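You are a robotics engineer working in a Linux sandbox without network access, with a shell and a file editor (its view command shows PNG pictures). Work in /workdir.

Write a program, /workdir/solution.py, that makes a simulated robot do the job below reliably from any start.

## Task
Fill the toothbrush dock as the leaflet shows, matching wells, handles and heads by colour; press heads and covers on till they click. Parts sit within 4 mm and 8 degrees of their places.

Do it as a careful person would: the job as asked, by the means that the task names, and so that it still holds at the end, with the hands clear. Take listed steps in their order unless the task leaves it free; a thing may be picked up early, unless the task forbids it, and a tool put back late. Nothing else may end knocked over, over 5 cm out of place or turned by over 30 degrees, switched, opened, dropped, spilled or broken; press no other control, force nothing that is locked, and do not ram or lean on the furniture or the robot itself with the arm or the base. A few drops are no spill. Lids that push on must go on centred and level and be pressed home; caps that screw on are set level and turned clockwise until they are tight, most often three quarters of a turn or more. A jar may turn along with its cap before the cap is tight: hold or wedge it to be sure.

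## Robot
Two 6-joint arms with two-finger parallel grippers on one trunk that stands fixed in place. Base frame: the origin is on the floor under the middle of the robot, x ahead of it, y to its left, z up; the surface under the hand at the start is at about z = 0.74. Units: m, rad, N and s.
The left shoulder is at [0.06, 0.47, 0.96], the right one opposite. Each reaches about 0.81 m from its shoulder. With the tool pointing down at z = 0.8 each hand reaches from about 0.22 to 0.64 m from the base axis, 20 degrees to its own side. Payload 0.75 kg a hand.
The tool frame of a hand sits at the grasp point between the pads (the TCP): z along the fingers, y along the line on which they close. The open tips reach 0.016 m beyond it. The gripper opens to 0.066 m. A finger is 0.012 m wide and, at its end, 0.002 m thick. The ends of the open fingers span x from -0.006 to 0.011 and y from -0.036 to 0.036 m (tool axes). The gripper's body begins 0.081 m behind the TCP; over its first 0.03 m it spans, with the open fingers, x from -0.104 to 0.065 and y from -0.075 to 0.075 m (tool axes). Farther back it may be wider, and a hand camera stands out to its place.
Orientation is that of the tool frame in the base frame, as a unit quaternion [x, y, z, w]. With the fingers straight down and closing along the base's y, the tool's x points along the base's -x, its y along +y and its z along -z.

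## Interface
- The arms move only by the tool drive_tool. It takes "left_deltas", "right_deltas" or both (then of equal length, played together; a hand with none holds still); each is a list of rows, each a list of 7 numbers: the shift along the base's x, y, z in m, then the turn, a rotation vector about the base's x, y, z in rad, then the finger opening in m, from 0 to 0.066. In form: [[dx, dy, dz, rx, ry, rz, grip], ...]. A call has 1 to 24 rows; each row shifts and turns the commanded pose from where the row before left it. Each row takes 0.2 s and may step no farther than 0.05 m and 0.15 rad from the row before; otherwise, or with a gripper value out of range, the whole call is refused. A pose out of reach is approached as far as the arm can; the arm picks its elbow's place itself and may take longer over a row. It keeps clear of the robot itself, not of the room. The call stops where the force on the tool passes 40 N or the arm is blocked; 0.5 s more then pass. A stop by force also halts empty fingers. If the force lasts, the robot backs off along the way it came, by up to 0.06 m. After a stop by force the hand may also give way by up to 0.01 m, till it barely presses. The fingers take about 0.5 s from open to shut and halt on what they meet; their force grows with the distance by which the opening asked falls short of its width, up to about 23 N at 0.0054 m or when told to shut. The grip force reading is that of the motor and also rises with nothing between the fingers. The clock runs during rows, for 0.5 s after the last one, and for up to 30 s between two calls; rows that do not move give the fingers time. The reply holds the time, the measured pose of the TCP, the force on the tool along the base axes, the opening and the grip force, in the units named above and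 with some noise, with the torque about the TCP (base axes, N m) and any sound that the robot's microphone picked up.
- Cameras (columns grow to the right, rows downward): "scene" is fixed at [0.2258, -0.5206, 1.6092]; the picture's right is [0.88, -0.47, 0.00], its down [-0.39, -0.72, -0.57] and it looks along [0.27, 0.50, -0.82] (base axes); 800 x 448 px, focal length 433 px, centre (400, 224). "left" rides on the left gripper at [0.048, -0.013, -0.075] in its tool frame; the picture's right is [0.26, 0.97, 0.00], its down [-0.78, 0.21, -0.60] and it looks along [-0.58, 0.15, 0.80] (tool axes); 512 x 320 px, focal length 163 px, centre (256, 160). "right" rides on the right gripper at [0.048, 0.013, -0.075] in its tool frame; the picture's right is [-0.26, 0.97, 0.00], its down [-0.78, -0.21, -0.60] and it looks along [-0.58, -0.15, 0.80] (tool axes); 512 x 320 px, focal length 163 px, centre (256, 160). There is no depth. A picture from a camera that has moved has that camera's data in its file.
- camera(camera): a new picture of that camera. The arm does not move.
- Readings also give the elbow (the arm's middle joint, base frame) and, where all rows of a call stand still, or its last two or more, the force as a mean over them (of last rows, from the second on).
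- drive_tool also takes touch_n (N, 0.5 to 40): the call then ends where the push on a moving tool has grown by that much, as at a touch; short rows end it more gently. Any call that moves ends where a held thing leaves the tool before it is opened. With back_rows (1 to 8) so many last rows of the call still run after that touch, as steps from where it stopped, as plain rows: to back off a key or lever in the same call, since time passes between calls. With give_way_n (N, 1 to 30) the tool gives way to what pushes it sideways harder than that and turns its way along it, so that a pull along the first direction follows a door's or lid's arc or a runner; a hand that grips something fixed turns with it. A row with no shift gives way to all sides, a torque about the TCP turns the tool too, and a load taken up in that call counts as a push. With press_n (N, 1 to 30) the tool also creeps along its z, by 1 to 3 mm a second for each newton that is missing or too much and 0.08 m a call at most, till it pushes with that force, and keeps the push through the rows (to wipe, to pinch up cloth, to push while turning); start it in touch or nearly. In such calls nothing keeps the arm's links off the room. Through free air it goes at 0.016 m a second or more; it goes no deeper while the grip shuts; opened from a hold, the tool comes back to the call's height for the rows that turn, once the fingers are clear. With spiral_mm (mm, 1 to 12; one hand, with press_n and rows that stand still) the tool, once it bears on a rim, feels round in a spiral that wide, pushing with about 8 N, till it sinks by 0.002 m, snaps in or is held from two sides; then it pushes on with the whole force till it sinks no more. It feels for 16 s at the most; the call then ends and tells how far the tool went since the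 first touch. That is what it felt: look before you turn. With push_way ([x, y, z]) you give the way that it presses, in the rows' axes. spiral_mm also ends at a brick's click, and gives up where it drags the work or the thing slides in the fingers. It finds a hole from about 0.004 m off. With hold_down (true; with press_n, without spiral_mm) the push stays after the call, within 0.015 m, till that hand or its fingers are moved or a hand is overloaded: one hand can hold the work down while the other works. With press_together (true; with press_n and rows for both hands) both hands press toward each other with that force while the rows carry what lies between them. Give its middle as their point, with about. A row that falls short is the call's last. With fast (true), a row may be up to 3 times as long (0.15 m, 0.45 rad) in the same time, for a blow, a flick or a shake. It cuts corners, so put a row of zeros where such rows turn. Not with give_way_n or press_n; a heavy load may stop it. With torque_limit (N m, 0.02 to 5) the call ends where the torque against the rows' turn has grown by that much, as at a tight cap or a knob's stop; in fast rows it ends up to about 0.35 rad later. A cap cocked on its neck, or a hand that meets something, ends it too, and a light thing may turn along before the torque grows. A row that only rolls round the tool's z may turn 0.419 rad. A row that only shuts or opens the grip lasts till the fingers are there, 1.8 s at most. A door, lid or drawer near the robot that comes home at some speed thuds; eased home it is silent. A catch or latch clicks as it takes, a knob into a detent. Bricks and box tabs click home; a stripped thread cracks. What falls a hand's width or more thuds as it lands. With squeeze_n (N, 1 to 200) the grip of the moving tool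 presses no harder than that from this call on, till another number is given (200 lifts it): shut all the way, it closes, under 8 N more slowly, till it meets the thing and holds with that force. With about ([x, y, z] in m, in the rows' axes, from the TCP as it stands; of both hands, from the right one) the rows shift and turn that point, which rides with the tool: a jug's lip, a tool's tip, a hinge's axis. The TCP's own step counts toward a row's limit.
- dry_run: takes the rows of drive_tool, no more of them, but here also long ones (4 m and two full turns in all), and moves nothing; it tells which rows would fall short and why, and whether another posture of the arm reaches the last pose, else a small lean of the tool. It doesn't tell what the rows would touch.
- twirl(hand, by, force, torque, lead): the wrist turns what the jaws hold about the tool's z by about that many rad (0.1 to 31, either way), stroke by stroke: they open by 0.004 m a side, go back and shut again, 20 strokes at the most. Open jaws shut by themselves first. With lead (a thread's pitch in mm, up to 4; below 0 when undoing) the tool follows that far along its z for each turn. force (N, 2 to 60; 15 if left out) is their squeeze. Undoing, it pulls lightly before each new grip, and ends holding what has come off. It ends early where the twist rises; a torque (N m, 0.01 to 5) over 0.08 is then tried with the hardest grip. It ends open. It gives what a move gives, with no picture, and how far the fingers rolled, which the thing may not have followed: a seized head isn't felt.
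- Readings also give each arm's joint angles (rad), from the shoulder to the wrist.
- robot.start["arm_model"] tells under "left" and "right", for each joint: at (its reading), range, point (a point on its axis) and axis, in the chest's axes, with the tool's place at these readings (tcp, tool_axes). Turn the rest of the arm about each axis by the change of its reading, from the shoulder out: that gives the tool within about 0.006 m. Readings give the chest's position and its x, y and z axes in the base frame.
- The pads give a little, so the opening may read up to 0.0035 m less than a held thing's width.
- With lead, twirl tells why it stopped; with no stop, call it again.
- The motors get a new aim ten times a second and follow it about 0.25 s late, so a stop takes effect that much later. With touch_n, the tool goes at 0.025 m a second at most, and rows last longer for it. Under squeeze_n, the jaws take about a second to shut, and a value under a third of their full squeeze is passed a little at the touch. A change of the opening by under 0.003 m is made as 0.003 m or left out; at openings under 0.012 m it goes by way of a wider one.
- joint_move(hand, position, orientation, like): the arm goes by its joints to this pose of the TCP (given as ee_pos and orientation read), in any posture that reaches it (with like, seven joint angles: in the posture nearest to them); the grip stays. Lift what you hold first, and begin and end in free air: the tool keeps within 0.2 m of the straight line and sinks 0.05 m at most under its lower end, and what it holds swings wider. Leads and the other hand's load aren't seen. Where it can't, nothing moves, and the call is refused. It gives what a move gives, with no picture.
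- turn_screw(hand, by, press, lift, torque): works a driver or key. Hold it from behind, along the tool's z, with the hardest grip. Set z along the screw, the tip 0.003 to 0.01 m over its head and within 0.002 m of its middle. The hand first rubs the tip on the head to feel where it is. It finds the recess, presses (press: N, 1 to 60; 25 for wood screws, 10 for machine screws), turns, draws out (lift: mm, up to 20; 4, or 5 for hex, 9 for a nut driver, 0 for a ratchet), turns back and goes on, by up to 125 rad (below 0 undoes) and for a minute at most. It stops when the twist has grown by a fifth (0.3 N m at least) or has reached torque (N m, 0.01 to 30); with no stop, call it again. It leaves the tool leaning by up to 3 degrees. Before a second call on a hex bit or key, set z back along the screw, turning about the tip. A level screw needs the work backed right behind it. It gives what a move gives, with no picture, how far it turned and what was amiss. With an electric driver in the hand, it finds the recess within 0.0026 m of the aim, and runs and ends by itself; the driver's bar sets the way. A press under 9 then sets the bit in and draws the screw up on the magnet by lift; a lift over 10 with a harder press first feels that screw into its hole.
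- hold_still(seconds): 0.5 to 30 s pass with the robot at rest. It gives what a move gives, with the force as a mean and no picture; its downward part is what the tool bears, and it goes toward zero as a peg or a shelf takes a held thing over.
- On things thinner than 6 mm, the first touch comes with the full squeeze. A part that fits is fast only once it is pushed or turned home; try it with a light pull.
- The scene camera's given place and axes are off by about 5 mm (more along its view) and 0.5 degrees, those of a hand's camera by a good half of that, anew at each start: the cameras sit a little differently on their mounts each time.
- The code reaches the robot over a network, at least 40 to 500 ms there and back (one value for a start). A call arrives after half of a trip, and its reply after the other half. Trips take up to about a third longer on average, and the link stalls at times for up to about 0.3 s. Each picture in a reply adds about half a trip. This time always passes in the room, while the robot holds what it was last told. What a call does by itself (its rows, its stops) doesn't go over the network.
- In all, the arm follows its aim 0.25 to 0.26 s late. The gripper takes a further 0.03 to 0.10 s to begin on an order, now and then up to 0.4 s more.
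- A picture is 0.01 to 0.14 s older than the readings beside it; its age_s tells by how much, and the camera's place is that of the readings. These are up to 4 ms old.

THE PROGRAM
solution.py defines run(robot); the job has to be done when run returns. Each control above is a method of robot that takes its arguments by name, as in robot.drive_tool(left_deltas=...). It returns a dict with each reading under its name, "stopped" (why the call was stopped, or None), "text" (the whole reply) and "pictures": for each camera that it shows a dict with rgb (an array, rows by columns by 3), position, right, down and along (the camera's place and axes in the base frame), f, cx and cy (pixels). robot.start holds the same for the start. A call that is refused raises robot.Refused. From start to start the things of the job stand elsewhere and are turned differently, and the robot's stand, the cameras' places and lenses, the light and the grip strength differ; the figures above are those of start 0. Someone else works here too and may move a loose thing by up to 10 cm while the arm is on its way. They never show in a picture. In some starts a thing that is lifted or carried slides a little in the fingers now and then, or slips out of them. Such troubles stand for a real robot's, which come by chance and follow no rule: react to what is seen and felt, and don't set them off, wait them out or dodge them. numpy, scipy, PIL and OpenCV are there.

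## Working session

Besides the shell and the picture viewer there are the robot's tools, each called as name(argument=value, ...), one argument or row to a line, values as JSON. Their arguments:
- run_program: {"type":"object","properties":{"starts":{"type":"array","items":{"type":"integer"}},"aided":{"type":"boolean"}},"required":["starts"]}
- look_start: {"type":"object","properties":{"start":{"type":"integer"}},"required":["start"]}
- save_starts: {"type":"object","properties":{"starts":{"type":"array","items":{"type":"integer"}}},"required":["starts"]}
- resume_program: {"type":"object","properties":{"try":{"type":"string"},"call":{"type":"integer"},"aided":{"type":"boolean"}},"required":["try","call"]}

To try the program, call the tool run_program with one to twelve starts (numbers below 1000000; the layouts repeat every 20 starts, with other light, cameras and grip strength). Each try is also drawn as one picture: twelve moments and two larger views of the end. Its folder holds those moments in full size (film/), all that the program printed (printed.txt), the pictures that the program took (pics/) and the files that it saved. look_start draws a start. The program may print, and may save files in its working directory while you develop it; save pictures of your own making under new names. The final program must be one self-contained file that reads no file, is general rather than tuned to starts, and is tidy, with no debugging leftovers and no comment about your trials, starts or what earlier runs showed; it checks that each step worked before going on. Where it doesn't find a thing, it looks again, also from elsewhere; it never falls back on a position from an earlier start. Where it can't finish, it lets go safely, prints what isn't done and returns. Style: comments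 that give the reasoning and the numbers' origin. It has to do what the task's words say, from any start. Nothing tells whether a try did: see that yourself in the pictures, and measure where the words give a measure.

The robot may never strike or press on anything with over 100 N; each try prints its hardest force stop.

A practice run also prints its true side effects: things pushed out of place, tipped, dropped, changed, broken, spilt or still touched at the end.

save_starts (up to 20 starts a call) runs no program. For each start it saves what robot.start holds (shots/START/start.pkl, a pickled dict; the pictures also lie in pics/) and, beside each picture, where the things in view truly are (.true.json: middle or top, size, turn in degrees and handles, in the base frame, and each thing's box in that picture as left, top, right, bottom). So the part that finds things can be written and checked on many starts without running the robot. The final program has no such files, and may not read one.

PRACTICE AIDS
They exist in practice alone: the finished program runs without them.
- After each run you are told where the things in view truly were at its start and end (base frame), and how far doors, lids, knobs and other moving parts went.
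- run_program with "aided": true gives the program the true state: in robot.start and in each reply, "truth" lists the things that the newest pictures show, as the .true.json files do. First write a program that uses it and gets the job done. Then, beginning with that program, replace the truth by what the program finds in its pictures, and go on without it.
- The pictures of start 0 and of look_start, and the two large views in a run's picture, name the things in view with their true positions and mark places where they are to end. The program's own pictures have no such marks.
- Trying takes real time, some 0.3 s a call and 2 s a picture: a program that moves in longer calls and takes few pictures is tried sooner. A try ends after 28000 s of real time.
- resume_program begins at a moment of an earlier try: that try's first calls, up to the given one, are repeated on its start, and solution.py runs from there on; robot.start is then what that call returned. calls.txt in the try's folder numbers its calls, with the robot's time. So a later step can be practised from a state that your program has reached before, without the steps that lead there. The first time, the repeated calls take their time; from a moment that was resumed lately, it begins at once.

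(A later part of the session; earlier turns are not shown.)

```bash
cd /workdir; sed -n 1,370p solution.py
```

```text
"""Fill the toothbrush dock: handles, then heads, then covers, then the pump.

The arms' readings are off by millimetres and degrees, so nothing is placed by them alone. One Kalman filter holds the
errors of both arms and all cameras together with the pose of every thing, and each picture refines it by the outlines
that it shows. Each part is looked at again before it is taken, before it is set in, and after it is let go.
Lengths are in m and angles in rad, unless a table says mm or degrees.
"""
import collections
import contextlib
import functools
import itertools

import cv2
import numpy as np
from scipy import linalg, ndimage, spatial
from scipy.sparse import csgraph
from scipy.spatial.transform import Rotation

MM = 0.001
DEG = np.pi / 180
TABLE = 0.74
EYE = np.eye(3)
UP = EYE[2]


class Trouble(Exception):
    """A step did not work out; whoever catches this looks again and plans anew."""


# ---------------------------------------------------------------- geometry

def turn(vector):
    return Rotation.from_rotvec(vector).as_matrix()


def turn_vector(matrix):
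    return Rotation.from_matrix(matrix).as_rotvec()


def about(axis, angle):
    """Rotation about coordinate axis 0, 1 or 2; an array of angles gives an array of matrices."""
    cos, sin = np.cos(angle), np.sin(angle)
    i, j = (axis + 1) % 3, (axis + 2) % 3
    matrix = np.zeros(np.shape(angle) + (3, 3))
    matrix[..., axis, axis] = 1
    matrix[..., i, i] = matrix[..., j, j] = cos
    matrix[..., j, i], matrix[..., i, j] = sin, -sin
    return matrix


def unit(vector):
    return vector / (np.linalg.norm(vector, axis=-1, keepdims=True) + 1e-12)


def swing(start, end):
    """The shortest rotation that takes one direction to another."""
    normal = np.cross(start, end)
    return turn(unit(normal) * np.arctan2(np.linalg.norm(normal), start @ end))


def frame_along(axis):
    """Some axes whose z is this one."""
    return about(2, np.arctan2(axis[..., 1], axis[..., 0])) @ about(1, np.arccos(np.clip(axis[..., 2], -1, 1)))


def angle_between(one, other):
    return np.arccos(np.clip(one @ other, -1, 1))


def twists(point, axes):
    """6 x 6: the motions (speed at the base origin, spin) of shifts along three axes and of turns about them."""
    return np.block([[axes, np.cross(point, axes.T).T], [np.zeros((3, 3)), axes]])


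# ---------------------------------------------------------------- kinematics

# The arm as robot.start["arm_model"] describes it: waist, shoulder, elbow and a spherical wrist. The right arm mirrors
# the left. The elbow reads STRAIGHT when it is stretched. The model's third joint never moves and is left out.
SIDE = {"left": -1, "right": 1}
OTHER = {"left": "right", "right": "left"}
SHOULDER = {hand: np.array([0.06, -0.47 * side, 0.96]) for hand, side in SIDE.items()}
UPPER_ARM, FOREARM, HAND, STRAIGHT = 0.3058, 0.3, 0.2, 0.196
JOINT_LOW = np.array([-3.054, -1.815, 0.035, -3.054, -1.833, -3.054])
JOINT_HIGH = np.array([3.054, 1.222, 3.107, 3.054, 2.199, 3.054])
FLANGE = about(1, np.pi / 2)
OPEN = 0.066


def chain(hand, q):
    """Tool position and axes, and a point on and the direction of each joint's axis; q may hold many postures."""
    side, q = SIDE[hand], np.moveaxis(q, -1, 0)
    waist = about(2, side * q[0])
    elbow = SHOULDER[hand] + UPPER_ARM * (waist @ about(1, q[1] + STRAIGHT - np.pi / 2))[..., 0]
    fore = waist @ about(1, q[1] + q[2] - np.pi / 2)
    wrist = elbow + FOREARM * fore[..., 0]
    palm = fore @ about(0, side * q[3]) @ about(1, q[4])
    axes = palm @ about(0, side * q[5]) @ FLANGE
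    shoulder = np.broadcast_to(SHOULDER[hand], elbow.shape)
    points = np.stack([shoulder, shoulder, elbow, wrist, wrist, wrist], -2)
    ways = np.stack([side * waist[..., 2], waist[..., 1], waist[..., 1], side * fore[..., 0], palm[..., 1],
                     side * palm[..., 0]], -2)
    return wrist + HAND * axes[..., 2], axes, points, ways


def jacobian(hand, q):
    """6 x 6: how the tool shifts and turns with each joint."""
    position, _, points, ways = chain(hand, q)
    return np.vstack([np.cross(ways, position - points).T, ways.T])


def solve_joints(hand, position, axes, like=None):
    """Elbow-up joint angles for one pose or many; NaN where out of reach. Of the wrist's two postures it takes the
    one nearer to `like`, or else the one with less roll of the forearm."""
    side = SIDE[hand]
    reach = position - HAND * axes[..., 2] - SHOULDER[hand]
    cos = ((reach ** 2).sum(-1) - UPPER_ARM ** 2 - FOREARM ** 2) / (2 * UPPER_ARM * FOREARM)
    bend = np.arccos(np.where(np.abs(cos) < 1, cos, np.nan))
    rise = (np.arctan2(reach[..., 2], np.hypot(reach[..., 0], reach[..., 1]))
            + np.arctan2(FOREARM * np.sin(bend), UPPER_ARM + FOREARM * np.cos(bend)))
    heading = np.arctan2(reach[..., 1], reach[..., 0])
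    rest = np.swapaxes(about(2, heading) @ about(1, bend - rise), -1, -2) @ axes @ FLANGE.T
    q = np.stack([side * heading, np.pi / 2 - STRAIGHT - rise, bend + STRAIGHT,
                  side * np.arctan2(rest[..., 1, 0], -rest[..., 2, 0]), np.arccos(np.clip(rest[..., 0, 0], -1, 1)),
                  side * np.arctan2(rest[..., 0, 1], rest[..., 0, 2])], -1)
    flipped = q * [1, 1, 1, 1, -1, 1] - np.sign(q) * [0, 0, 0, np.pi, 0, np.pi]
    like = np.zeros(6) if like is None else like
    cost = [np.abs(option - like)[..., 3::2] @ [[4], [1]] for option in (q, flipped)]
    return np.where(cost[0] <= cost[1], q, flipped)


def refine_joints(hand, q, position, axes, doubt):
    """The joint readings are coarse (0.8 mm at the tool), so they are fitted to a finer reading of the tool's pose.
    `doubt` is that of the joints, the position and the axes."""
    guess = q
    for _ in range(2):
        at, turned = chain(hand, q)[:2]
        scale = np.repeat(doubt[1:], 3)
        rows = np.vstack([jacobian(hand, q) / scale[:, None], np.eye(6) / doubt[0]])
        miss = np.r_[np.r_[position - at, turn_vector(axes @ turned.T)] / scale, (guess - q) / doubt[0]]
        q = q + np.linalg.lstsq(rows, miss, rcond=None)[0]
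    return q


def tool_axes(heading, tilt):
    """Fingers tilted from straight down toward a heading, closing level, with the camera on the lower side."""
    return about(2, heading) @ about(1, np.pi - tilt)


def camera_mount(hand):
    """Place and axes (right, down, along) of a hand's camera in its tool frame: the task's figures, to more digits."""
    side = SIDE[hand]
    along = unit(np.array([-0.5771, -0.1529 * side, 0.8022]))
    right = unit(np.cross(UP, along)) * -1
    return np.array([0.0484, 0.013 * side, -0.0748]), np.stack([right, np.cross(along, right), along], 1)


# ---------------------------------------------------------------- the things

COLOURS = ("blue", "pink", "green", "yellow")

# Profiles of the round parts as measured in close pictures: height (mm), radius (mm), and the look of the stretch that
# begins there. "own" is the part's colour; None has no look that could be told from a background.
PROFILES = {
    "handle": [(0, 0, "own"), (0, 13.15, "own"), (48, 13.5, "own"), (111.7, 12.35, "own"), (111.7, 9.8, "white"),
               (120.5, 9.6, "white"), (120.5, 2, None), (139, 2, None), (139, 0, None)],
    "head": [(0, 0, "own"), (0, 7.3, "own"), (19.5, 7.4, "own"), (29, 5.25, "own"), (38, 3.8, None), (48, 3.6, None),
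             (48, 7, None), (68, 7, None), (68, 0, None)],
    "cover": [(0, 0, "white"), (0, 13, "white"), (9, 13, "white"), (9, 12.4, "clear"), (82, 11.3, "clear"),
              (84, 9.5, "clear"), (84, 0, None)],
    "pump": [(0, 0, "pale"), (0, 17, "pale"), (20, 17, "red"), (34, 17, None), (46, 17, "pale"), (98, 17, "pale"),
             (104, 14, "pale"), (104, 11.8, "red"), (122, 11.8, "red"), (126, 9, "red"), (126, 0, None)],
}
# Length, width, height and look of the dock and of the two boards that the parts come on.
BOXES = {"dock": (0.3, 0.08, 0.036, None), "board": (0.2, 0.13, 0.008, "wood")}
# The wells' middles along the dock, the ring painted round the coloured ones (outer, inner radius), and their depth.
WELLS = np.array([-115, -60, -5, 50, 112]) * MM
RING = (23.6 * MM, 16.45 * MM)
WELL_DEPTH = 0.024
# Corners of a finger in the tool frame, y counted from its pad; fitted to the hand cameras' pictures. Each edge is
# (corner, corner, the share of it that is straight, a corner on its inner side).
FINGER_CORNERS = np.array([[9.63, 0.11, 15.71], [-1.47, 0.04, 15.65], [-26.56, 6.96, -54.04], [8.78, 2.65, 13.5],
                           [15.25, 19.1, -20.61]]) * MM
FINGER_EDGES = ((0, 1, np.linspace(0.3, 0.7, 3), 4), (1, 2, np.linspace(0.06, 0.75, 12), 4),
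                (3, 4, np.linspace(0.06, 0.6, 10), 2))


class Lathe:
    """A round surface about the z axis through `centre`."""
    CIRCLE = np.c_[np.cos(np.arange(28) * np.pi / 14), np.sin(np.arange(28) * np.pi / 14), np.zeros(28)]

    def __init__(self, profile, colour=None, centre=(0, 0, 0)):
        self.z, self.r = np.array([node[:2] for node in profile]).T * MM
        self.looks = [colour if node[2] == "own" else node[2] for node in profile]
        self.normals = unit(np.c_[np.diff(self.z), -np.diff(self.r)])
        self.centre = np.array(centre)
        self.cones = [(self.z[i], self.r[i], self.z[i + 1], self.r[i + 1]) for i in range(len(profile) - 1)
                      if self.z[i + 1] > self.z[i]]
        self.corners = self.centre + np.concatenate([self.CIRCLE[::2] * r + UP * z for z, r in zip(self.z, self.r)])

    def outline(self, eye):
        """Yields (points, tangents, outward ways, look inside) of each edge that faces the eye."""
        eye = eye - self.centre
        for edge in itertools.chain(self.flanks(eye), self.rims(eye)):
            if edge[3] and len(edge[0]):
                yield (edge[0] + self.centre,) + edge[1:]

    def flanks(self, eye):
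        for i in np.nonzero(np.diff(self.z) > 4 * MM)[0]:
            length = self.z[i + 1] - self.z[i]
            slope = (self.r[i + 1] - self.r[i]) / length
            grazing = (self.r[i] + slope * (eye[2] - self.z[i])) / np.hypot(*eye[:2])
            if abs(grazing) < 0.9:
                count = int(np.clip(length / (2.5 * MM), 3, 20))
                rise = np.tile((np.arange(count) + 0.7) / (count + 0.4), 2)[:, None] * length
                angle = np.repeat(np.arctan2(eye[1], eye[0]) + np.array([1, -1]) * np.arccos(grazing), count)
                out = np.c_[np.cos(angle), np.sin(angle), 0 * angle]
                yield out * (self.r[i] + slope * rise) + UP * (self.z[i] + rise), out * slope + UP, out, self.looks[i]

    def rims(self, eye):
        out = self.CIRCLE
        for i in range(1, len(self.z) - 1):
            points, tangents = out * self.r[i] + UP * self.z[i], np.cross(UP, out)
            (r0, z0), (r1, z1) = self.normals[i - 1:i + 1]
            normals = [out * r0 + UP * z0, out * r1 + UP * z1]
            facing = [(unit(eye - points) * normal).sum(1) for normal in normals]
            looks = self.looks[i - 1:i + 1]
            if r0 * z1 - z0 * r1 > 0.05:
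                for side in (0, 1):
                    keep = (facing[side] > 0.1) & (facing[1 - side] < 0)
                    yield points[keep], tangents[keep], (normals[0] + normals[1])[keep], looks[side]
            if looks[0] != looks[1]:
                # Where two looks meet, the edge is sought by the one that is not white.
                side = int(looks[0] in ("white", "pale", None))
                way = (out * -z1 + UP * r1) * -1 if side else out * -z0 + UP * r0
                keep = (facing[side] > 0.15) & (facing[1 - side] > 0)
                if looks[1 - side] or max(abs(z0), abs(z1)) > 0.5:
                    yield points[keep], tangents[keep], way[keep], looks[side]

    def hides(self, eye, points, slack):
        """Which points lie behind this solid, thinned by `slack`, as seen from the eye."""
        eye, rays = eye - self.centre, points - eye
        rise = np.where(np.abs(rays[:, 2]) < 1e-9, 1e-9, rays[:, 2])
        flat, across = (rays[:, :2] ** 2).sum(1), rays[:, :2] @ eye[:2]
        hidden = np.zeros(len(points), bool)
        for z0, r0, z1, r1 in self.cones:
            ends = (z0 + slack - eye[2]) / rise, (z1 - slack - eye[2]) / rise
            first, last = np.maximum(np.minimum(*ends), 0), np.minimum(np.maximum(*ends), 0.997)
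            slope = (r1 - r0) / (z1 - z0)
            radius = r0 - slack + slope * (eye[2] - z0)
            a, b = flat - (slope * rise) ** 2, across - radius * slope * rise
            shares = np.stack([first, last, np.clip(-b / np.maximum(a, 1e-12), first, last)])
            hidden |= (last > first) & ((a * shares ** 2 + 2 * b * shares).min(0) + eye[:2] @ eye[:2] < radius ** 2)
        return hidden


class Box:
    """A box that stands on the origin."""

    def __init__(self, length, width, height, look):
        self.half, self.look = np.array([length, width, height]) / 2, look
        self.centre = UP * height / 2
        self.corners = self.centre + self.half * list(itertools.product(np.linspace(-1, 1, 11), (-1, 1), (-1, 1)))

    def outline(self, eye):
        eye = eye - self.centre
        for along, (one, other) in itertools.product((0, 1), itertools.product((-1, 1), repeat=2)):
            across = 1 - along
            if self.look and (one * eye[across] > self.half[across]) != (other * eye[2] > self.half[2]):
                out = one * EYE[across] + other * UP
                points = self.centre + self.half * (out + np.outer(np.linspace(-0.9, 0.9, 14), EYE[along]))
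                yield points, np.tile(EYE[along], (14, 1)), np.tile(out, (14, 1)), self.look

    def hides(self, eye, points, slack):
        rays = points - eye
        rays = np.where(np.abs(rays) < 1e-9, 1e-9, rays)
        ends = [(self.centre + sign * (self.half - slack) - eye) / rays for sign in (-1, 1)]
        return np.maximum(np.minimum(*ends).max(1), 0) < np.minimum(np.maximum(*ends).min(1), 0.997)


def finger_outline(width):
    for mirror in (1, -1):
        corners = (FINGER_CORNERS + [0, width / 2, 0]) * [1, mirror, 1]
        for start, end, shares, inner in FINGER_EDGES:
            points = corners[start] + np.outer(shares, corners[end] - corners[start])
            yield points, np.tile(corners[end] - corners[start], (len(shares), 1)), points - corners[inner], "dark"


class Thing:
    """Its origin is the middle of its foot (a cover's open end) and its z axis points to its top. The pose is in the
    base frame, or in the tool frame while a hand holds it. The dock's `colour` lists those of its wells."""

    def __init__(self, kind, colour, position, axes):
        self.kind, self.colour, self.position, self.axes = kind, colour, np.array(position, float), axes
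        self.hand = self.columns = self.doubt = self.seat = None
        self.pegs, self.lost = [], False
        if kind in BOXES:
            self.solid = Box(*BOXES[kind])
        else:
            self.solid = Lathe(PROFILES[kind], colour)
            self.length, self.radius = self.solid.z.max(), self.solid.r.max()
        self.surfaces = [self.solid]
        if kind == "dock":
            outer, inner = np.array(RING) / MM
            ring = [(0, outer + 3, None), (0, outer, "own"), (0, inner, None), (-5, inner, None)]
            self.surfaces += [Lathe(ring, name, (x, 0, BOXES[kind][2])) for x, name in zip(WELLS, colour)]

    def __str__(self):
        return f"{self.colour} {self.kind}" if self.colour in COLOURS else self.kind


# ---------------------------------------------------------------- the robot's shape

# A finger's cross-sections in the tool frame (mm): z, x from and to, and y from and to, counted from its pad. The
# body is a set of balls (x, y, z, radius): rail, motor, wrist, the block on the -x side and the camera on the +x side.
# Both follow the task's spans and the pictures of one hand taken by the other.
FINGER_SECTIONS = np.array([[15.7, -1.5, 9.6, 0, 2], [3, -6, 11, 0, 7.7], [-20.6, -14.5, 16, 3, 19],
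                            [-54, -27, 25, 7, 35], [-81, -30, 30, 7, 40]])
BODY_BALLS = np.array([[x, y, -99, 21] for x in (-12, 12) for y in (-58, -29, 0, 29, 58)]
                      + [[0, 0, -130, 42], [0, 0, -165, 40], [0, 0, -200, 40], [-45, 0, -130, 27], [-82, -8, -102, 26],
                         [-82, 8, -102, 26], [-75, 0, -122, 28], [48, 0, -92, 22], [35, 0, -110, 22]]) * MM
ARM_RADIUS = 0.04
PADS = np.array([3.5, 0, 8.5]) * MM


def finger_balls():
    balls = []
    for z in (14.5, 11, 6, 0, -8, -18, -30, -45, -62):
        low, high, inner, outer = (np.interp(-z, -FINGER_SECTIONS[:, 0], column) for column in FINGER_SECTIONS.T[1:])
        radius = (outer - inner) / 2
        balls += [[x, inner + radius, z, radius] for x in np.linspace(low + radius, high - radius, 3)]
    return np.array(balls) * MM


FINGER_BALLS = np.vstack([finger_balls(), finger_balls() * [1, -1, 1, 1]])
# Where along the arm a ball lies, as shares of the shoulder, the upper arm's corner, the elbow and the wrist.
LINK_BALLS = np.array([np.roll([1 - step / count, step / count, 0, 0], link)
                       for link, count in enumerate((6, 2, 6)) for step in range(1, count + 1)])[:-1]


def hand_balls(hand, widths, load=None):
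    """Centres in the tool frame, for n openings, and radii of balls that enclose a hand and what it holds."""
    balls = [FINGER_BALLS, BODY_BALLS, [[48 * MM, 13 * MM * SIDE[hand], -80 * MM, 18 * MM]]]
    if load:
        heights = np.linspace(0.5 * load.radius, load.length - 0.5 * load.radius, 9)
        balls.append(np.c_[load.position + np.outer(heights, load.axes[:, 2]), np.full(9, load.radius)])
    balls = np.concatenate(balls)
    sides = np.sign(balls[:, 1]) * (np.arange(len(balls)) < len(FINGER_BALLS))
    return balls[:, :3] + np.multiply.outer(np.ravel(widths) / 2, np.outer(sides, EYE[1])), balls[:, 3]


def arm_balls(model, hand, q, widths, load=None):
    """Centres in the base frame, for n postures, and radii of balls that enclose a whole arm."""
    position, axes, points, ways = model.true_chain(hand, q)
    local, radii = hand_balls(hand, widths, load)
    # The upper arm is an L, whose corner lies 6 cm behind the elbow.
    corner = points[:, 2] + STRAIGHT * np.cross(points[:, 2] - points[:, 1], ways[:, 1])
    links = LINK_BALLS @ np.stack([points[:, 1], corner, points[:, 2], points[:, 3]], 1)
    centres = np.concatenate([links, position[:, None] + local @ np.swapaxes(axes, 1, 2)], 1)
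    return centres, np.r_[np.full(len(LINK_BALLS), ARM_RADIUS), radii]


def behind(eye, points, centres, radii):
    """Which points the balls hide from the eye. Those round the eye itself are the camera's own."""
    centres, radii = centres - eye, radii * (np.linalg.norm(centres - eye, axis=1) > radii + 5 * MM)
    along = unit(points - eye) @ centres.T
    nearest = np.clip(along, 0, np.linalg.norm(points - eye, axis=-1, keepdims=True))
    return ((centres ** 2).sum(1) - 2 * nearest * along + nearest ** 2 < radii ** 2).any(-1)


# ---------------------------------------------------------------- pictures
```

```bash
cd /workdir; python3 - <<'E'
from PIL import Image
a=[Image.open(f'runs/032_start1425/pics/{n}.png').convert('RGB').resize((1024,640),Image.LANCZOS) for n in ('145_left','161_left')]
z=Image.new('RGB',(1024,1280))
for i,im in enumerate(a): z.paste(im,(0,640*i))
z.save('work/z.png')
E
```

```text
(no output)
```

View /workdir/work/z.png

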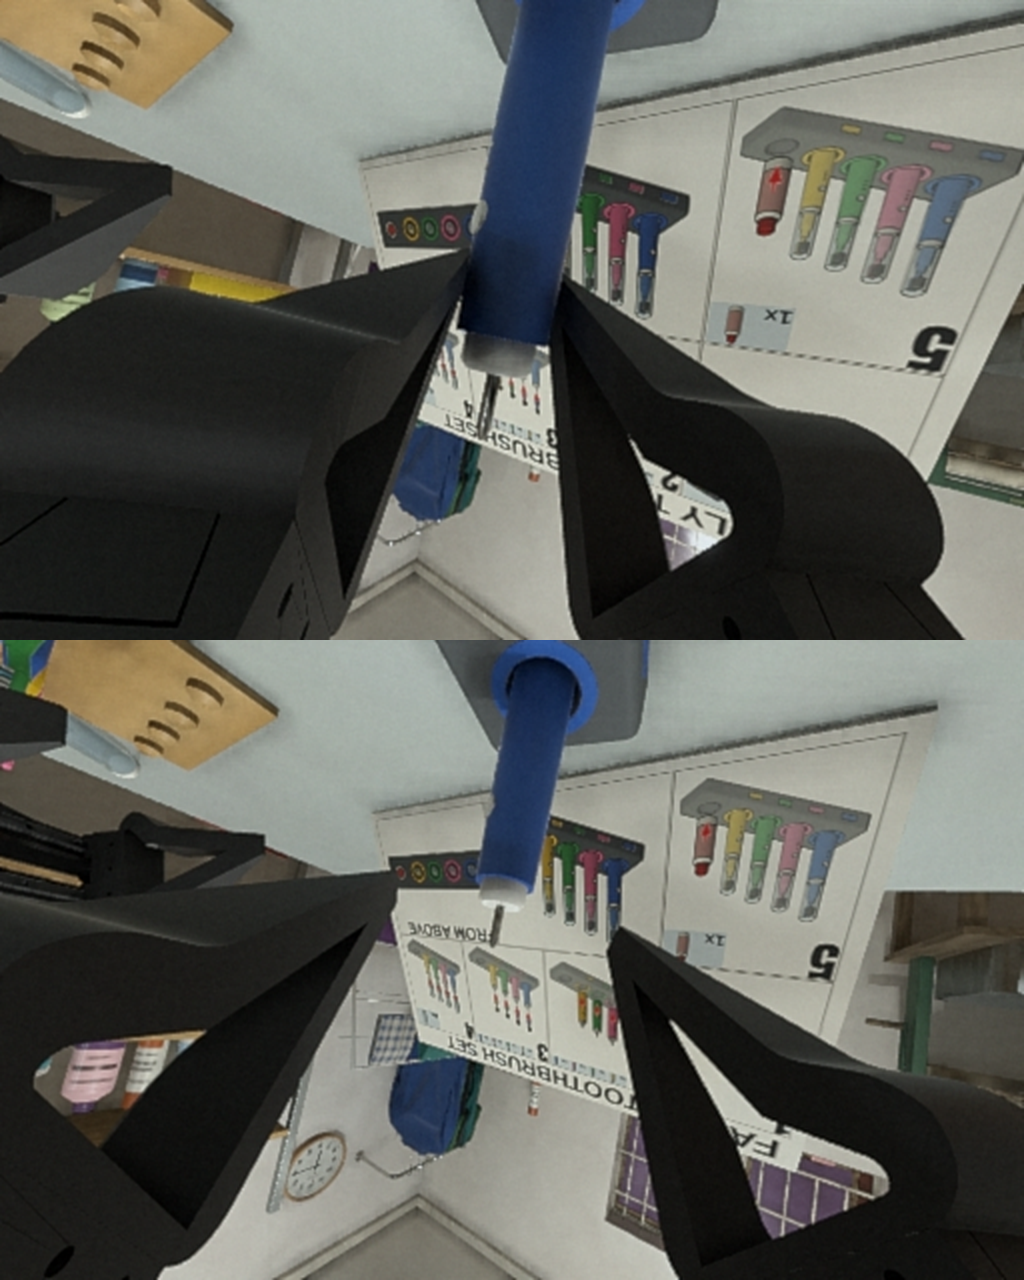

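View /workdir/start0/pics/000_scene.png

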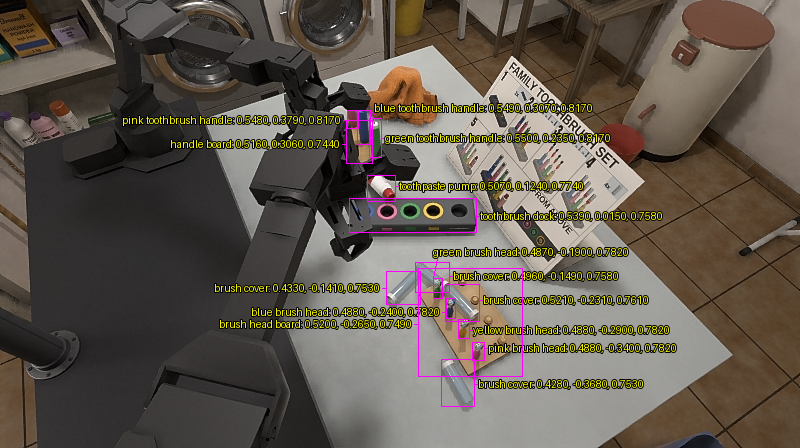

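```bash
cd /workdir; grep -n "Trouble(" solution.py | cut -c1-170; cat work/mont.py | head -30; for s in 1412 1414 1420 1425; do echo $s; ls runs/032_start$s/pics/*scene.png | sed 's/.*\///; s/_scene.png//' | tr '\n' ' '; echo; grep -viE 'drive_tool$|camera$|joint_move$' runs/032_start$s/calls.txt | head; done
```

```text
26:class Trouble(Exception):
1042:            raise Trouble("the dock is not in sight")
1221:            raise Trouble(f"the {hand} arm fell short: {reply['stopped'] or 'out of reach'}")
1783:        raise Trouble(f"the {hand} hand finds no free way")
1795:            raise Trouble(f"the {hand} hand cannot reach")
1816:        raise Trouble(f"the {hand} hand does not get to its place")
1853:            raise Trouble("the dock is not in sight")
1875:            raise Trouble("the pictures do not agree")
1931:        raise Trouble(f"the {thing} is not where it was")
1967:            raise Trouble(f"the {part} is not in the fingers")
2023:            raise Trouble(f"the {part} has slipped out")
2061:        raise Trouble(f"the {part} does not go in")
2096:                raise Trouble(f"the {part} has missed its handle")
2105:            raise Trouble(f"the {part} is not home")
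2174:        raise Trouble(f"the {part} cannot be put down")
2213:            raise Trouble("the fingers do not go into the well")
2262:        raise Trouble(f"a {kind} is missing or out of reach")
2276:                    raise Trouble("not all parts are in sight")
import sys
from PIL import Image, ImageDraw
def mont(files,out,cols=2,scale=1.5,crop=None):
    ims=[Image.open(f).convert('RGB') for f in files]
    if crop: ims=[i.crop(crop) for i in ims]
    w=int(max(i.width for i in ims)*scale);h=int(max(i.height for i in ims)*scale)
    W=Image.new('RGB',(w*cols,h*((len(ims)+cols-1)//cols)))
    for k,i in enumerate(ims):
        j=i.resize((int(i.width*scale),int(i.height*scale)),Image.BICUBIC)
        ImageDraw.Draw(j).text((3,3),files[k].split('/')[-1],fill=(255,255,0))
        W.paste(j,((k%cols)*w,(k//cols)*h))
    W.save(out)
if __name__=='__main__':
    import argparse
    p=argparse.ArgumentParser();p.add_argument('f',nargs='+');p.add_argument('-c',type=int,default=2);p.add_argument('-s',type=float,default=1.5);p.add_argument('-o',default='/workdir/work/z.png');p.add_argument('--crop')
    a=p.parse_args();mont(a.f,a.o,a.c,a.s,tuple(map(int,a.crop.split(','))) if a.crop else None)
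1412
000 006 055 070 078 093 097 110 117 129 133 144 149 164 168 180 184 195 200 212 216 230 235 245 249 262 266 276 280 295 300 309 316 329 333 343 348 363 368 380 384 398 408 420 425 440 445 455 465 469 473 511 522 527 541 546 555 561 573 578 
1414
000 006 058 074 081 127 135 151 155 164 172 183 187 199 205 216 221 231 237 248 253 263 268 281 286 296 304 317 322 333 339 352 356 367 372 385 390 401 407 423 427 439 443 457 461 471 476 490 496 508 516 532 537 548 558 565 579 583 594 599 
1420
000 007 059 073 084 089 100 105 118 124 134 139 153 157 170 174 185 189 198 202 213 220 231 241 246 259 264 278 283 294 298 311 315 327 332 346 350 361 367 383 387 400 406 411 426 431 442 476 488 493 508 514 526 530 544 549 560 564 578 582 594 600 612 617 
1425
000 008 060 084 130 141 147 163 167 178 183 195 199 208 212 224 228 237 243 254 259 272 282 288 304 347 357 362 372 382 388 401 406 418 423 435 444 459 463 474 479 493 498 508 517 531 537 550 556 569 574 582 590 597 601 611 651 658 683 688 699 705 722 727 738 745 759 764 775 779 794 799 816 824 835 839 
```

```bash
cd /workdir; n=$(grep -n '^class Job' solution.py | cut -d: -f1); sed -n "$((n-30)),$((n+330))p" solution.py
```

```text
          (0.57, -0.37, 0.99, 110, -5), (0.52, -0.26, 0.99, 80, -5), (0.44, -0.1, 0.99, 35, -5),
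          (0.47, -0.14, 0.99, -50, -5), (0.3, -0.15, 1.0, 10, 40))
PARK = (0.27, -0.5, 1.05, 0, 10)
# The leaflet's steps, with the colours that each needs.
STEPS = {"handle": COLOURS, "head": COLOURS, "cover": (None,) * 4, "pump": (None,)}
PATIENCE = 8
# With arms and cameras rightly fitted, half or more of the outlines fit in every view; with a wrong fit far fewer do.
AGREEMENT = 0.42
# A well this far from both shoulders is reached only by the stretched arm, straight along the dock; the dock is then
# pulled by this way. The shut fingers have this much play in a well, and under load their taper rides up this far.
FAR_WELL, PULL, HOOK_PLAY, HOOK_RISE = 0.735, 0.048, 10 * MM, 6 * MM
# A cover with one end on a board slopes by 8 in 84 mm; one that lies flat may seem to slope by a third of that.
SLOPING = 0.055
# How far things may be from where they were last seen: any thing, one that was touched, one that stands in the dock
# and was touched or was knocked, and one in the fingers (tool axes), which the pads centre but let slide and pivot.
DRIFT = np.array([0.3 * MM, 0.3 * MM, 0, 0, 0, 0.002])
TOUCHED = np.r_[[3 * MM] * 3, [0.03] * 3]
NUDGED = np.array([MM, MM, 0, 0, 0, 0.003])
TILTED = np.array([MM, MM, 0, 0.05, 0.05, 0])
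IN_HAND = np.array([1.5 * MM, 0, 1.5 * MM, 0, 0.05, 0])


def stance(hand, x, y, z, heading, tilt):
    return solve_joints(hand, np.array([x, y * SIDE[hand], z]), tool_axes(heading * SIDE[hand] * DEG, tilt * DEG))


def from_shoulder(point):
    return min((point - shoulder for shoulder in SHOULDER.values()), key=np.linalg.norm)


class Job:
    def __init__(self, robot):
        self.rig, self.model, self.rng = Rig(robot), Model(), np.random.default_rng(0)
        self.mishaps, self.dock_drawn, self.pressed = 0, False, set()
        # A posture out of reach is NaN, which the rotation routines answer with a ValueError.
        self.failures = Trouble, robot.Refused, ValueError

    def things(self, kind):
        return [thing for thing in self.model.things if thing.kind == kind]

    def held(self, hand):
        return next((thing for thing in self.model.things if thing.hand == hand), None)

    def pose(self, thing):
        """Foot and axis of a part in the base frame."""
        position, axes, _ = self.model.pose(thing, self.rig.joints)
        return position, axes[:, 2]

    def tool(self, hand):
        return self.model.true_chain(hand, self.rig.joints[hand])[:2]

    def open_seats(self, kind):
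        if kind in SEAT_HEIGHT:
            # A cover shuts its handle off, so it has to wait for the head.
            handles = [part for part in self.things("handle") if part.seat] if kind == "head" else [
                head.seat.carrier for head in self.things("head") if head.seat]
            seats = [Seat(kind, handle.colour if kind == "head" else None, handle) for handle in handles]
        else:
            seats = [Seat(kind, colour, dock) for dock in self.things("dock") for colour in STEPS[kind]]
        return [seat for seat in seats if all(part.seat != seat for part in self.things(kind))]

    def sits(self, part, seat, perch=0):
        """Whether the part is home, or at most `perch` over that: within the task's 4 mm and 8 degrees, less what the
        pictures may be off."""
        (foot, way), (position, axis) = seat.pose(), self.pose(part)
        foot = foot + np.clip((position - foot) @ way, 0, perch) * way
        misses = position - foot + np.outer([0, part.length / 2], axis - way)
        return np.linalg.norm(misses, axis=1).max() < 3.5 * MM and angle_between(axis, way) < 6 * DEG

    def loose(self, kind):
        return [part for part in self.things(kind) if not part.seat and not part.hand]

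    def perched(self, kind):
        """The open seats, each with the part that has dropped onto it. Unpressed, a head stays up to 11 mm high."""
        return [(seat, part) for seat in self.open_seats(kind) for part in self.loose(kind)
                if part.colour == seat.colour and self.sits(part, seat, 12 * MM)]

    def in_wells(self):
        return [part for part in self.model.things if part.seat and part.kind not in SEAT_HEIGHT]

    def carry_along(self):
        """What has clicked onto a handle goes where that goes."""
        for part in self.model.things:
            if part.seat and part.kind in SEAT_HEIGHT:
                part.position, part.axes = part.seat.pose()[0], part.seat.carrier.axes

    # ------------------------------------------------------------ moving

    def in_the_way(self, hand, postures):
        """Whether the other arm is too near to this one at any of the postures."""
        world = World(self.model, hand, [self.rig.joints[OTHER[hand]]])
        return world.apart(*arm_balls(self.model, hand, np.array(postures), OPEN, self.held(hand))).min() < MARGIN

    def travel(self, hand, goal, insist=True):
        """Goes through free air to a posture. The other arm is parked if there is no way past it, and a move that
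        falls short with nothing touched, as one through the straight wrist may, is taken up from where it ended."""
        rig = self.rig
        for _ in range(4):
            if hand in rig.adrift:
                rig.anchor(hand, rig.joints[hand])
            world = World(self.model, hand, [rig.joints[OTHER[hand]]])
            path = not self.in_the_way(hand, [goal]) and world.route(rig.joints[hand], goal, rig.widths[hand],
                                                                     self.held(hand), self.rng)
            if path and rig.follow(hand, path):
                return
            if not path and insist:
                self.travel(OTHER[hand], stance(OTHER[hand], *PARK), False)
        raise Trouble(f"the {hand} hand finds no free way")

    def park(self, hand):
        self.travel(hand, stance(hand, *PARK))

    def line(self, hand, position, axes, stride):
        """The postures on the straight way to a true pose of the tool, at most `stride` apart."""
        start, turned = self.tool(hand)
        shares = np.linspace(0, 1, int(np.linalg.norm(position - start) / stride) + 2)[1:, None]
        path = self.model.joints_for(hand, start + shares * (position - start),
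                                     turn(shares * turn_vector(axes @ turned.T)) @ turned, self.rig.joints[hand])
        if not ((path > JOINT_LOW) & (path < JOINT_HIGH)).all():
            raise Trouble(f"the {hand} hand cannot reach")
        return path

    def slide(self, hand, position, axes, stride=12 * MM, learn=False):
        self.rig.glide(hand, self.line(hand, position, axes, stride), learn=learn)

    def shift(self, hand, vector, stride=12 * MM):
        position, axes = self.tool(hand)
        self.slide(hand, position + vector, axes, stride)

    def settle(self, hand, hold, foot, way, tolerance):
        """Brings the hand to where a part so held has this pose. Every new command ends about 1 mm off at random, so
        it tries till the miss across the part's axis is within the tolerance, which eases as it goes."""
        goal = hold.aligned(self.tool(hand)[1], foot, way)
        for ease in np.linspace(1, 3, 14):
            position, axes = self.tool(hand)
            miss = position + axes @ hold.feet[0] - foot
            if (np.linalg.norm(np.cross(miss, way)) < tolerance * ease and abs(miss @ way) < 2 * MM * ease
                    and angle_between(axes @ hold.ways[0], way) < DEG * ease):
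                return
            self.slide(hand, *goal, learn=True)
        raise Trouble(f"the {hand} hand does not get to its place")

    # ------------------------------------------------------------ looking

    def tour(self):
        """Pictures of the whole table. After a mishap they are taken from somewhat different places."""
        for hand in SIDE:
            self.park(hand)
        views = self.rig.look("scene")
        for hand in SIDE:
            load = self.held(hand)
            for pose in SURVEY:
                pose = pose + min(self.mishaps, 2) * self.rng.uniform(-1, 1, 5) * [0.015, 0.02, 0, 10, 5]
                postures = np.array([stance(hand, *(pose + [0, 0, rise, 0, 0])) for rise in (0, 0.04, 0.08, 0.12)])
                gaps = World(self.model, hand).clearance(postures, OPEN, load and slipped(load))
                postures = postures[(gaps > 1.5 * MARGIN) & np.isfinite(strain(postures))]
                if len(postures):
                    self.travel(hand, postures[0])
                    views += self.rig.look(hand)
                    if load:
                        self.model.pursue(views[-1:], load, IN_HAND, self.rng)
            self.park(hand)
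        return views

    def missing(self, kind):
        """The colours in which parts of this kind have not been found."""
        found = collections.Counter(part.colour for part in self.things(kind))
        return list((collections.Counter(STEPS[kind]) - found).elements())

    def survey(self):
        """Looks at the whole table, forgets what is not where it was, and seeks all that is missing. At first, and
        whenever the views disagree, the errors of arms and cameras are fitted afresh as more things are known."""
        model, views = self.model, self.tour()
        first = not model.things
        if not first:
            self.revise(views)
        elif not find_dock(model, views):
            raise Trouble("the dock is not in sight")
        afresh = first or model.worst_fit(views) < AGREEMENT
        search = Search(model, views)
        search.find_boards()
        # The large and coloured things come first: they refine the cameras, and hide no more of the rest.
        for kinds in (["handle"], ["pump", "head"], ["cover"]):
            if afresh:
                model.calibrate(views)
            for kind in kinds:
                for colour in self.missing(kind):
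                    taken = [seat for seat, _ in self.perched(kind)]
                    search.find_part(kind, colour, [seat for seat in self.open_seats(kind)
                                                    if not first and seat.colour == colour and seat not in taken])
                # A cover that has not clicked looks just like one that has.
                for seat, part in self.perched(kind):
                    if self.sits(part, seat) and (seat.carrier.kind == "dock" or seat.name() in self.pressed):
                        part.seat = seat
        # Mishaps in a row may come of a wrong fit that the filter has grown too sure of.
        if afresh or self.mishaps > 1:
            model.update(views, (4, 3, 2), afresh=True)
        if first and self.mishaps < 2 and model.worst_fit(views) < AGREEMENT:
            self.model = Model()
            raise Trouble("the pictures do not agree")
        for board in self.things("board"):
            spots = np.reshape([(head.position - board.position) @ board.axes for head in self.things("head")], (-1, 3))
            across = spots[(np.abs(spots) < [0.1, 0.065, 0.02]).all(1), 1]
            if len(across) and not len(board.pegs):
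                board.pegs = PEGS * [1, -np.sign(across.mean()), 1, 1]

    def revise(self, views):
        """Fits the known things to a new tour, and forgets those that are not found."""
        model = self.model
        for thing in model.things:
            model.loosen(thing, IN_HAND if thing.hand else NUDGED if thing.seat or thing.kind in BOXES else TOUCHED)
        dock = self.things("dock")[0]
        if dock.lost or unseen(*model.support(model.measure_all(views, model.cov, 2))[dock]):
            Search(model, views).follow_dock(dock, [part for part in model.things if part.seat])
            dock.lost = False
        support = model.update(views, (6, 3, 2))
        for part in self.in_wells():
            if support[part][0] < 0.5 * support[part][1]:
                support[part] = model.pursue(views, part, TILTED, self.rng)
        self.carry_along()
        for thing in list(model.things):
            if thing.seat and thing.seat.carrier is not dock:
                gone = thing.seat.carrier not in model.things
            else:
                fits, due = support[thing]
                gone = thing is not dock and not thing.hand and (thing.lost or fits < 0.3 * due + 5)
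            if gone:
                model.remove(thing)

    def inspect(self, *things):
        """Fits all things to new pictures and gives their support. These ones must not be missing where they should
        show; nor must any loose part, unless the whole table has just been looked at."""
        model = self.model
        resting = [thing for thing in model.things if not thing.hand]
        for thing in resting:
            model.loosen(thing, DRIFT)
        views = self.rig.look(*SIDE, "scene")
        support = model.update(views, (10, 5, 2), only=resting)
        for part in filter(None, map(self.held, SIDE)):
            support[part] = model.pursue(views, part, IN_HAND, self.rng)
        for thing in model.things:
            watched = thing in things or thing.kind in PROFILES and not thing.seat and not self.mishaps
            if watched and unseen(*support[thing]):
                self.lose(thing)
        return support

    def look_closely(self, part, *others):
        """From near by, more than half of a part's outline fits. A little less will do once it was sought anew."""
        fits, due = self.inspect(part, *others)[part]
        if fits < max((0.5 - 0.03 * min(self.mishaps, 4)) * due, 16):
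            self.lose(part)

    def lose(self, thing):
        """The thing is then sought anew in the next survey; till then it still counts as something in the way."""
        thing.lost = not thing.hand and not thing.seat
        raise Trouble(f"the {thing} is not where it was")

    def watch(self, hand, points, postures):
        """Puts the idle hand where it sees the points from the side and is clear of the other's postures."""
        worker = OTHER[hand]
        axes = self.model.true_chain(worker, postures[-1])[1]
        q = viewpoint(World(self.model, hand, [self.rig.joints[worker], *postures]), self.rig.joints[hand], points,
                      arm_balls(self.model, worker, postures[-1][None], 0.03), axes[:, 2] - axes[:, 0])
        self.travel(hand, stance(hand, *PARK) if q is None else q)

    # ------------------------------------------------------------ handling

    def empty(self, hand):
        """Whether the fingers have shut on nothing; a handle that has slid may still hang by its 4 mm shaft."""
        return self.rig.widths[hand] < MM

    def grasp(self, part, plan):
        """Shuts the fingers on the part; gives False, having touched nothing, if the plan no longer fits its pose."""
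        rig, model, hand, hold = self.rig, self.model, plan.hand, plan.hold
        position, axes = model.true_chain(hand, plan.here)[:2]
        before = model.joints_for(hand, position - STAND_OFF * axes[:, 2], axes, plan.here)
        if self.in_the_way(hand, [plan.here]):
            self.park(OTHER[hand])
        self.travel(hand, before)
        model.loosen(part, TOUCHED * ([1, 1, 0.1, 0.1, 0.1, 0] if part.axes[2, 2] > 0.95 else [1, 1, 0.2, 0.5, 0.5, 2]))
        self.look_closely(part)
        goal = hold.aligned(axes, *self.pose(part))
        if np.linalg.norm(goal[0] - position) > 6 * MM or angle_between(goal[1][:, 1], axes[:, 1]) > 8 * DEG:
            return False
        rig.fingers(hand, hold.widths(part)[0] + 2 * TAKING_GAP)
        self.slide(hand, *goal)
        self.settle(hand, hold, *self.pose(part), 1.2 * MM)
        rig.fingers(hand, 0)
        if not part.radius - MM < rig.widths[hand] < 2 * part.radius + 2 * MM:
            self.let_go(hand, part)
            model.remove(part)
            raise Trouble(f"the {part} is not in the fingers")
        model.hand_over(part, hand, rig.joints)
        # The pads centre the part and turn it square to them.
        part.position[1] = 0
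        part.axes = frame_along(unit(part.axes[:, 2] * [1, 0, 1]))
        model.forget(part, slice(None))
        model.loosen(part, [MM, 0.4 * MM, MM, 0.015, 0.02, 0.015])
        return True

    def lift(self, part):
        """A sloping part that rests against this one would drop and roll far. So this one is first drawn slowly
        aside, by the 2 cm that the other needs to come down from a board."""
        hand, (foot, way) = part.hand, self.pose(part)
        for other in self.model.things:
            if other.kind in PROFILES and not other.hand and SLOPING < abs(other.axes[2, 2]) < 0.5:
                spine = other.position + np.outer(np.linspace(0, other.length, 20), other.axes[:, 2]) - foot
                gap = min(np.outer(np.clip(spine @ way, 0, part.length), way) - spine, key=np.linalg.norm)
                if np.linalg.norm(gap) < part.radius + other.radius + 3 * MM:
                    position, axes = self.tool(hand)
                    path = self.line(hand, position + 0.02 * unit(gap * [1, 1, 0]) + 2 * MM * UP, axes, MM)
                    gaps = World(self.model, hand, ignore=[other]).clearance(path, self.rig.widths[hand], part)
                    if gaps.min() > min(gaps[0] - MM, 0):
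                        self.rig.glide(hand, path, learn=False)
                    break
        self.shift(hand, LIFT * UP, 8 * MM)

    def let_go(self, hand, part):
        rig = self.rig
        rig.push(hand, rig.joints[hand], 0 * UP)
        # The opening reads about 1.5 mm less than the width of what is held.
        free = rig.widths[hand] + 1.5 * MM + 2 * LEAVING_GAP
        rig.fingers(hand, free if part.hand else 2 * (part.radius + TAKING_GAP))
        if part.hand:
            self.model.hand_over(part, None, rig.joints)
            self.model.loosen(part, TOUCHED)
        self.shift(hand, -STAND_OFF * self.tool(hand)[1][:, 2])
        rig.fingers(hand, OPEN)

    def carry(self, plan, foot, way, lowest, height):
        """Brings the held part to `height` over a pose or, as far as there is room, higher by what it may slide on the
        way. The other hand watches it and what lies below, down to `lowest`."""
        model, hand = self.model, plan.hand
        axes, feet = model.true_chain(hand, plan.there)[1], foot + np.outer(height + np.linspace(0, SLIP, 5), UP)
        column = model.joints_for(hand, *plan.hold.aligned(axes, feet, way), plan.there)
        gaps = World(model, hand).clearance(column, self.rig.widths[hand], self.held(hand))
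        roomy = np.isfinite(strain(column)) & (gaps >= min(gaps[0], 8 * MM)) & (np.abs(column - column[0]) < 0.5).all(1)
        over = column[np.cumprod(roomy[1:]).sum()]
        sight = OTHER[hand], foot + np.outer(np.linspace(lowest, height + 0.055, 6), UP)
        self.watch(*sight, [*np.linspace(self.rig.joints[hand], over, 4)[1:], plan.there, column[0]])
        watching = self.rig.command[OTHER[hand]]
        self.travel(hand, over)
        if self.rig.command[OTHER[hand]] is not watching:
            self.watch(*sight, [over, plan.there, column[0]])

    def look_in_hand(self, part, *others):
        if self.empty(part.hand):
            raise Trouble(f"the {part} has slipped out")
        for other in others:
            self.model.loosen(other, NUDGED)
        self.look_closely(part, *others)

    def height(self, part, seat):
        foot, way = seat.pose()
        return (self.pose(part)[0] - foot) @ way

    def lower(self, part, seat, height, beside):
        """Moves the held part to `height` over its seat; tells whether it got there."""
        foot, way = seat.pose()
        goal = Hold.of(part).aligned(self.tool(part.hand)[1], foot + height * way + beside, way)
        self.slide(part.hand, *goal, 4 * MM)
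```

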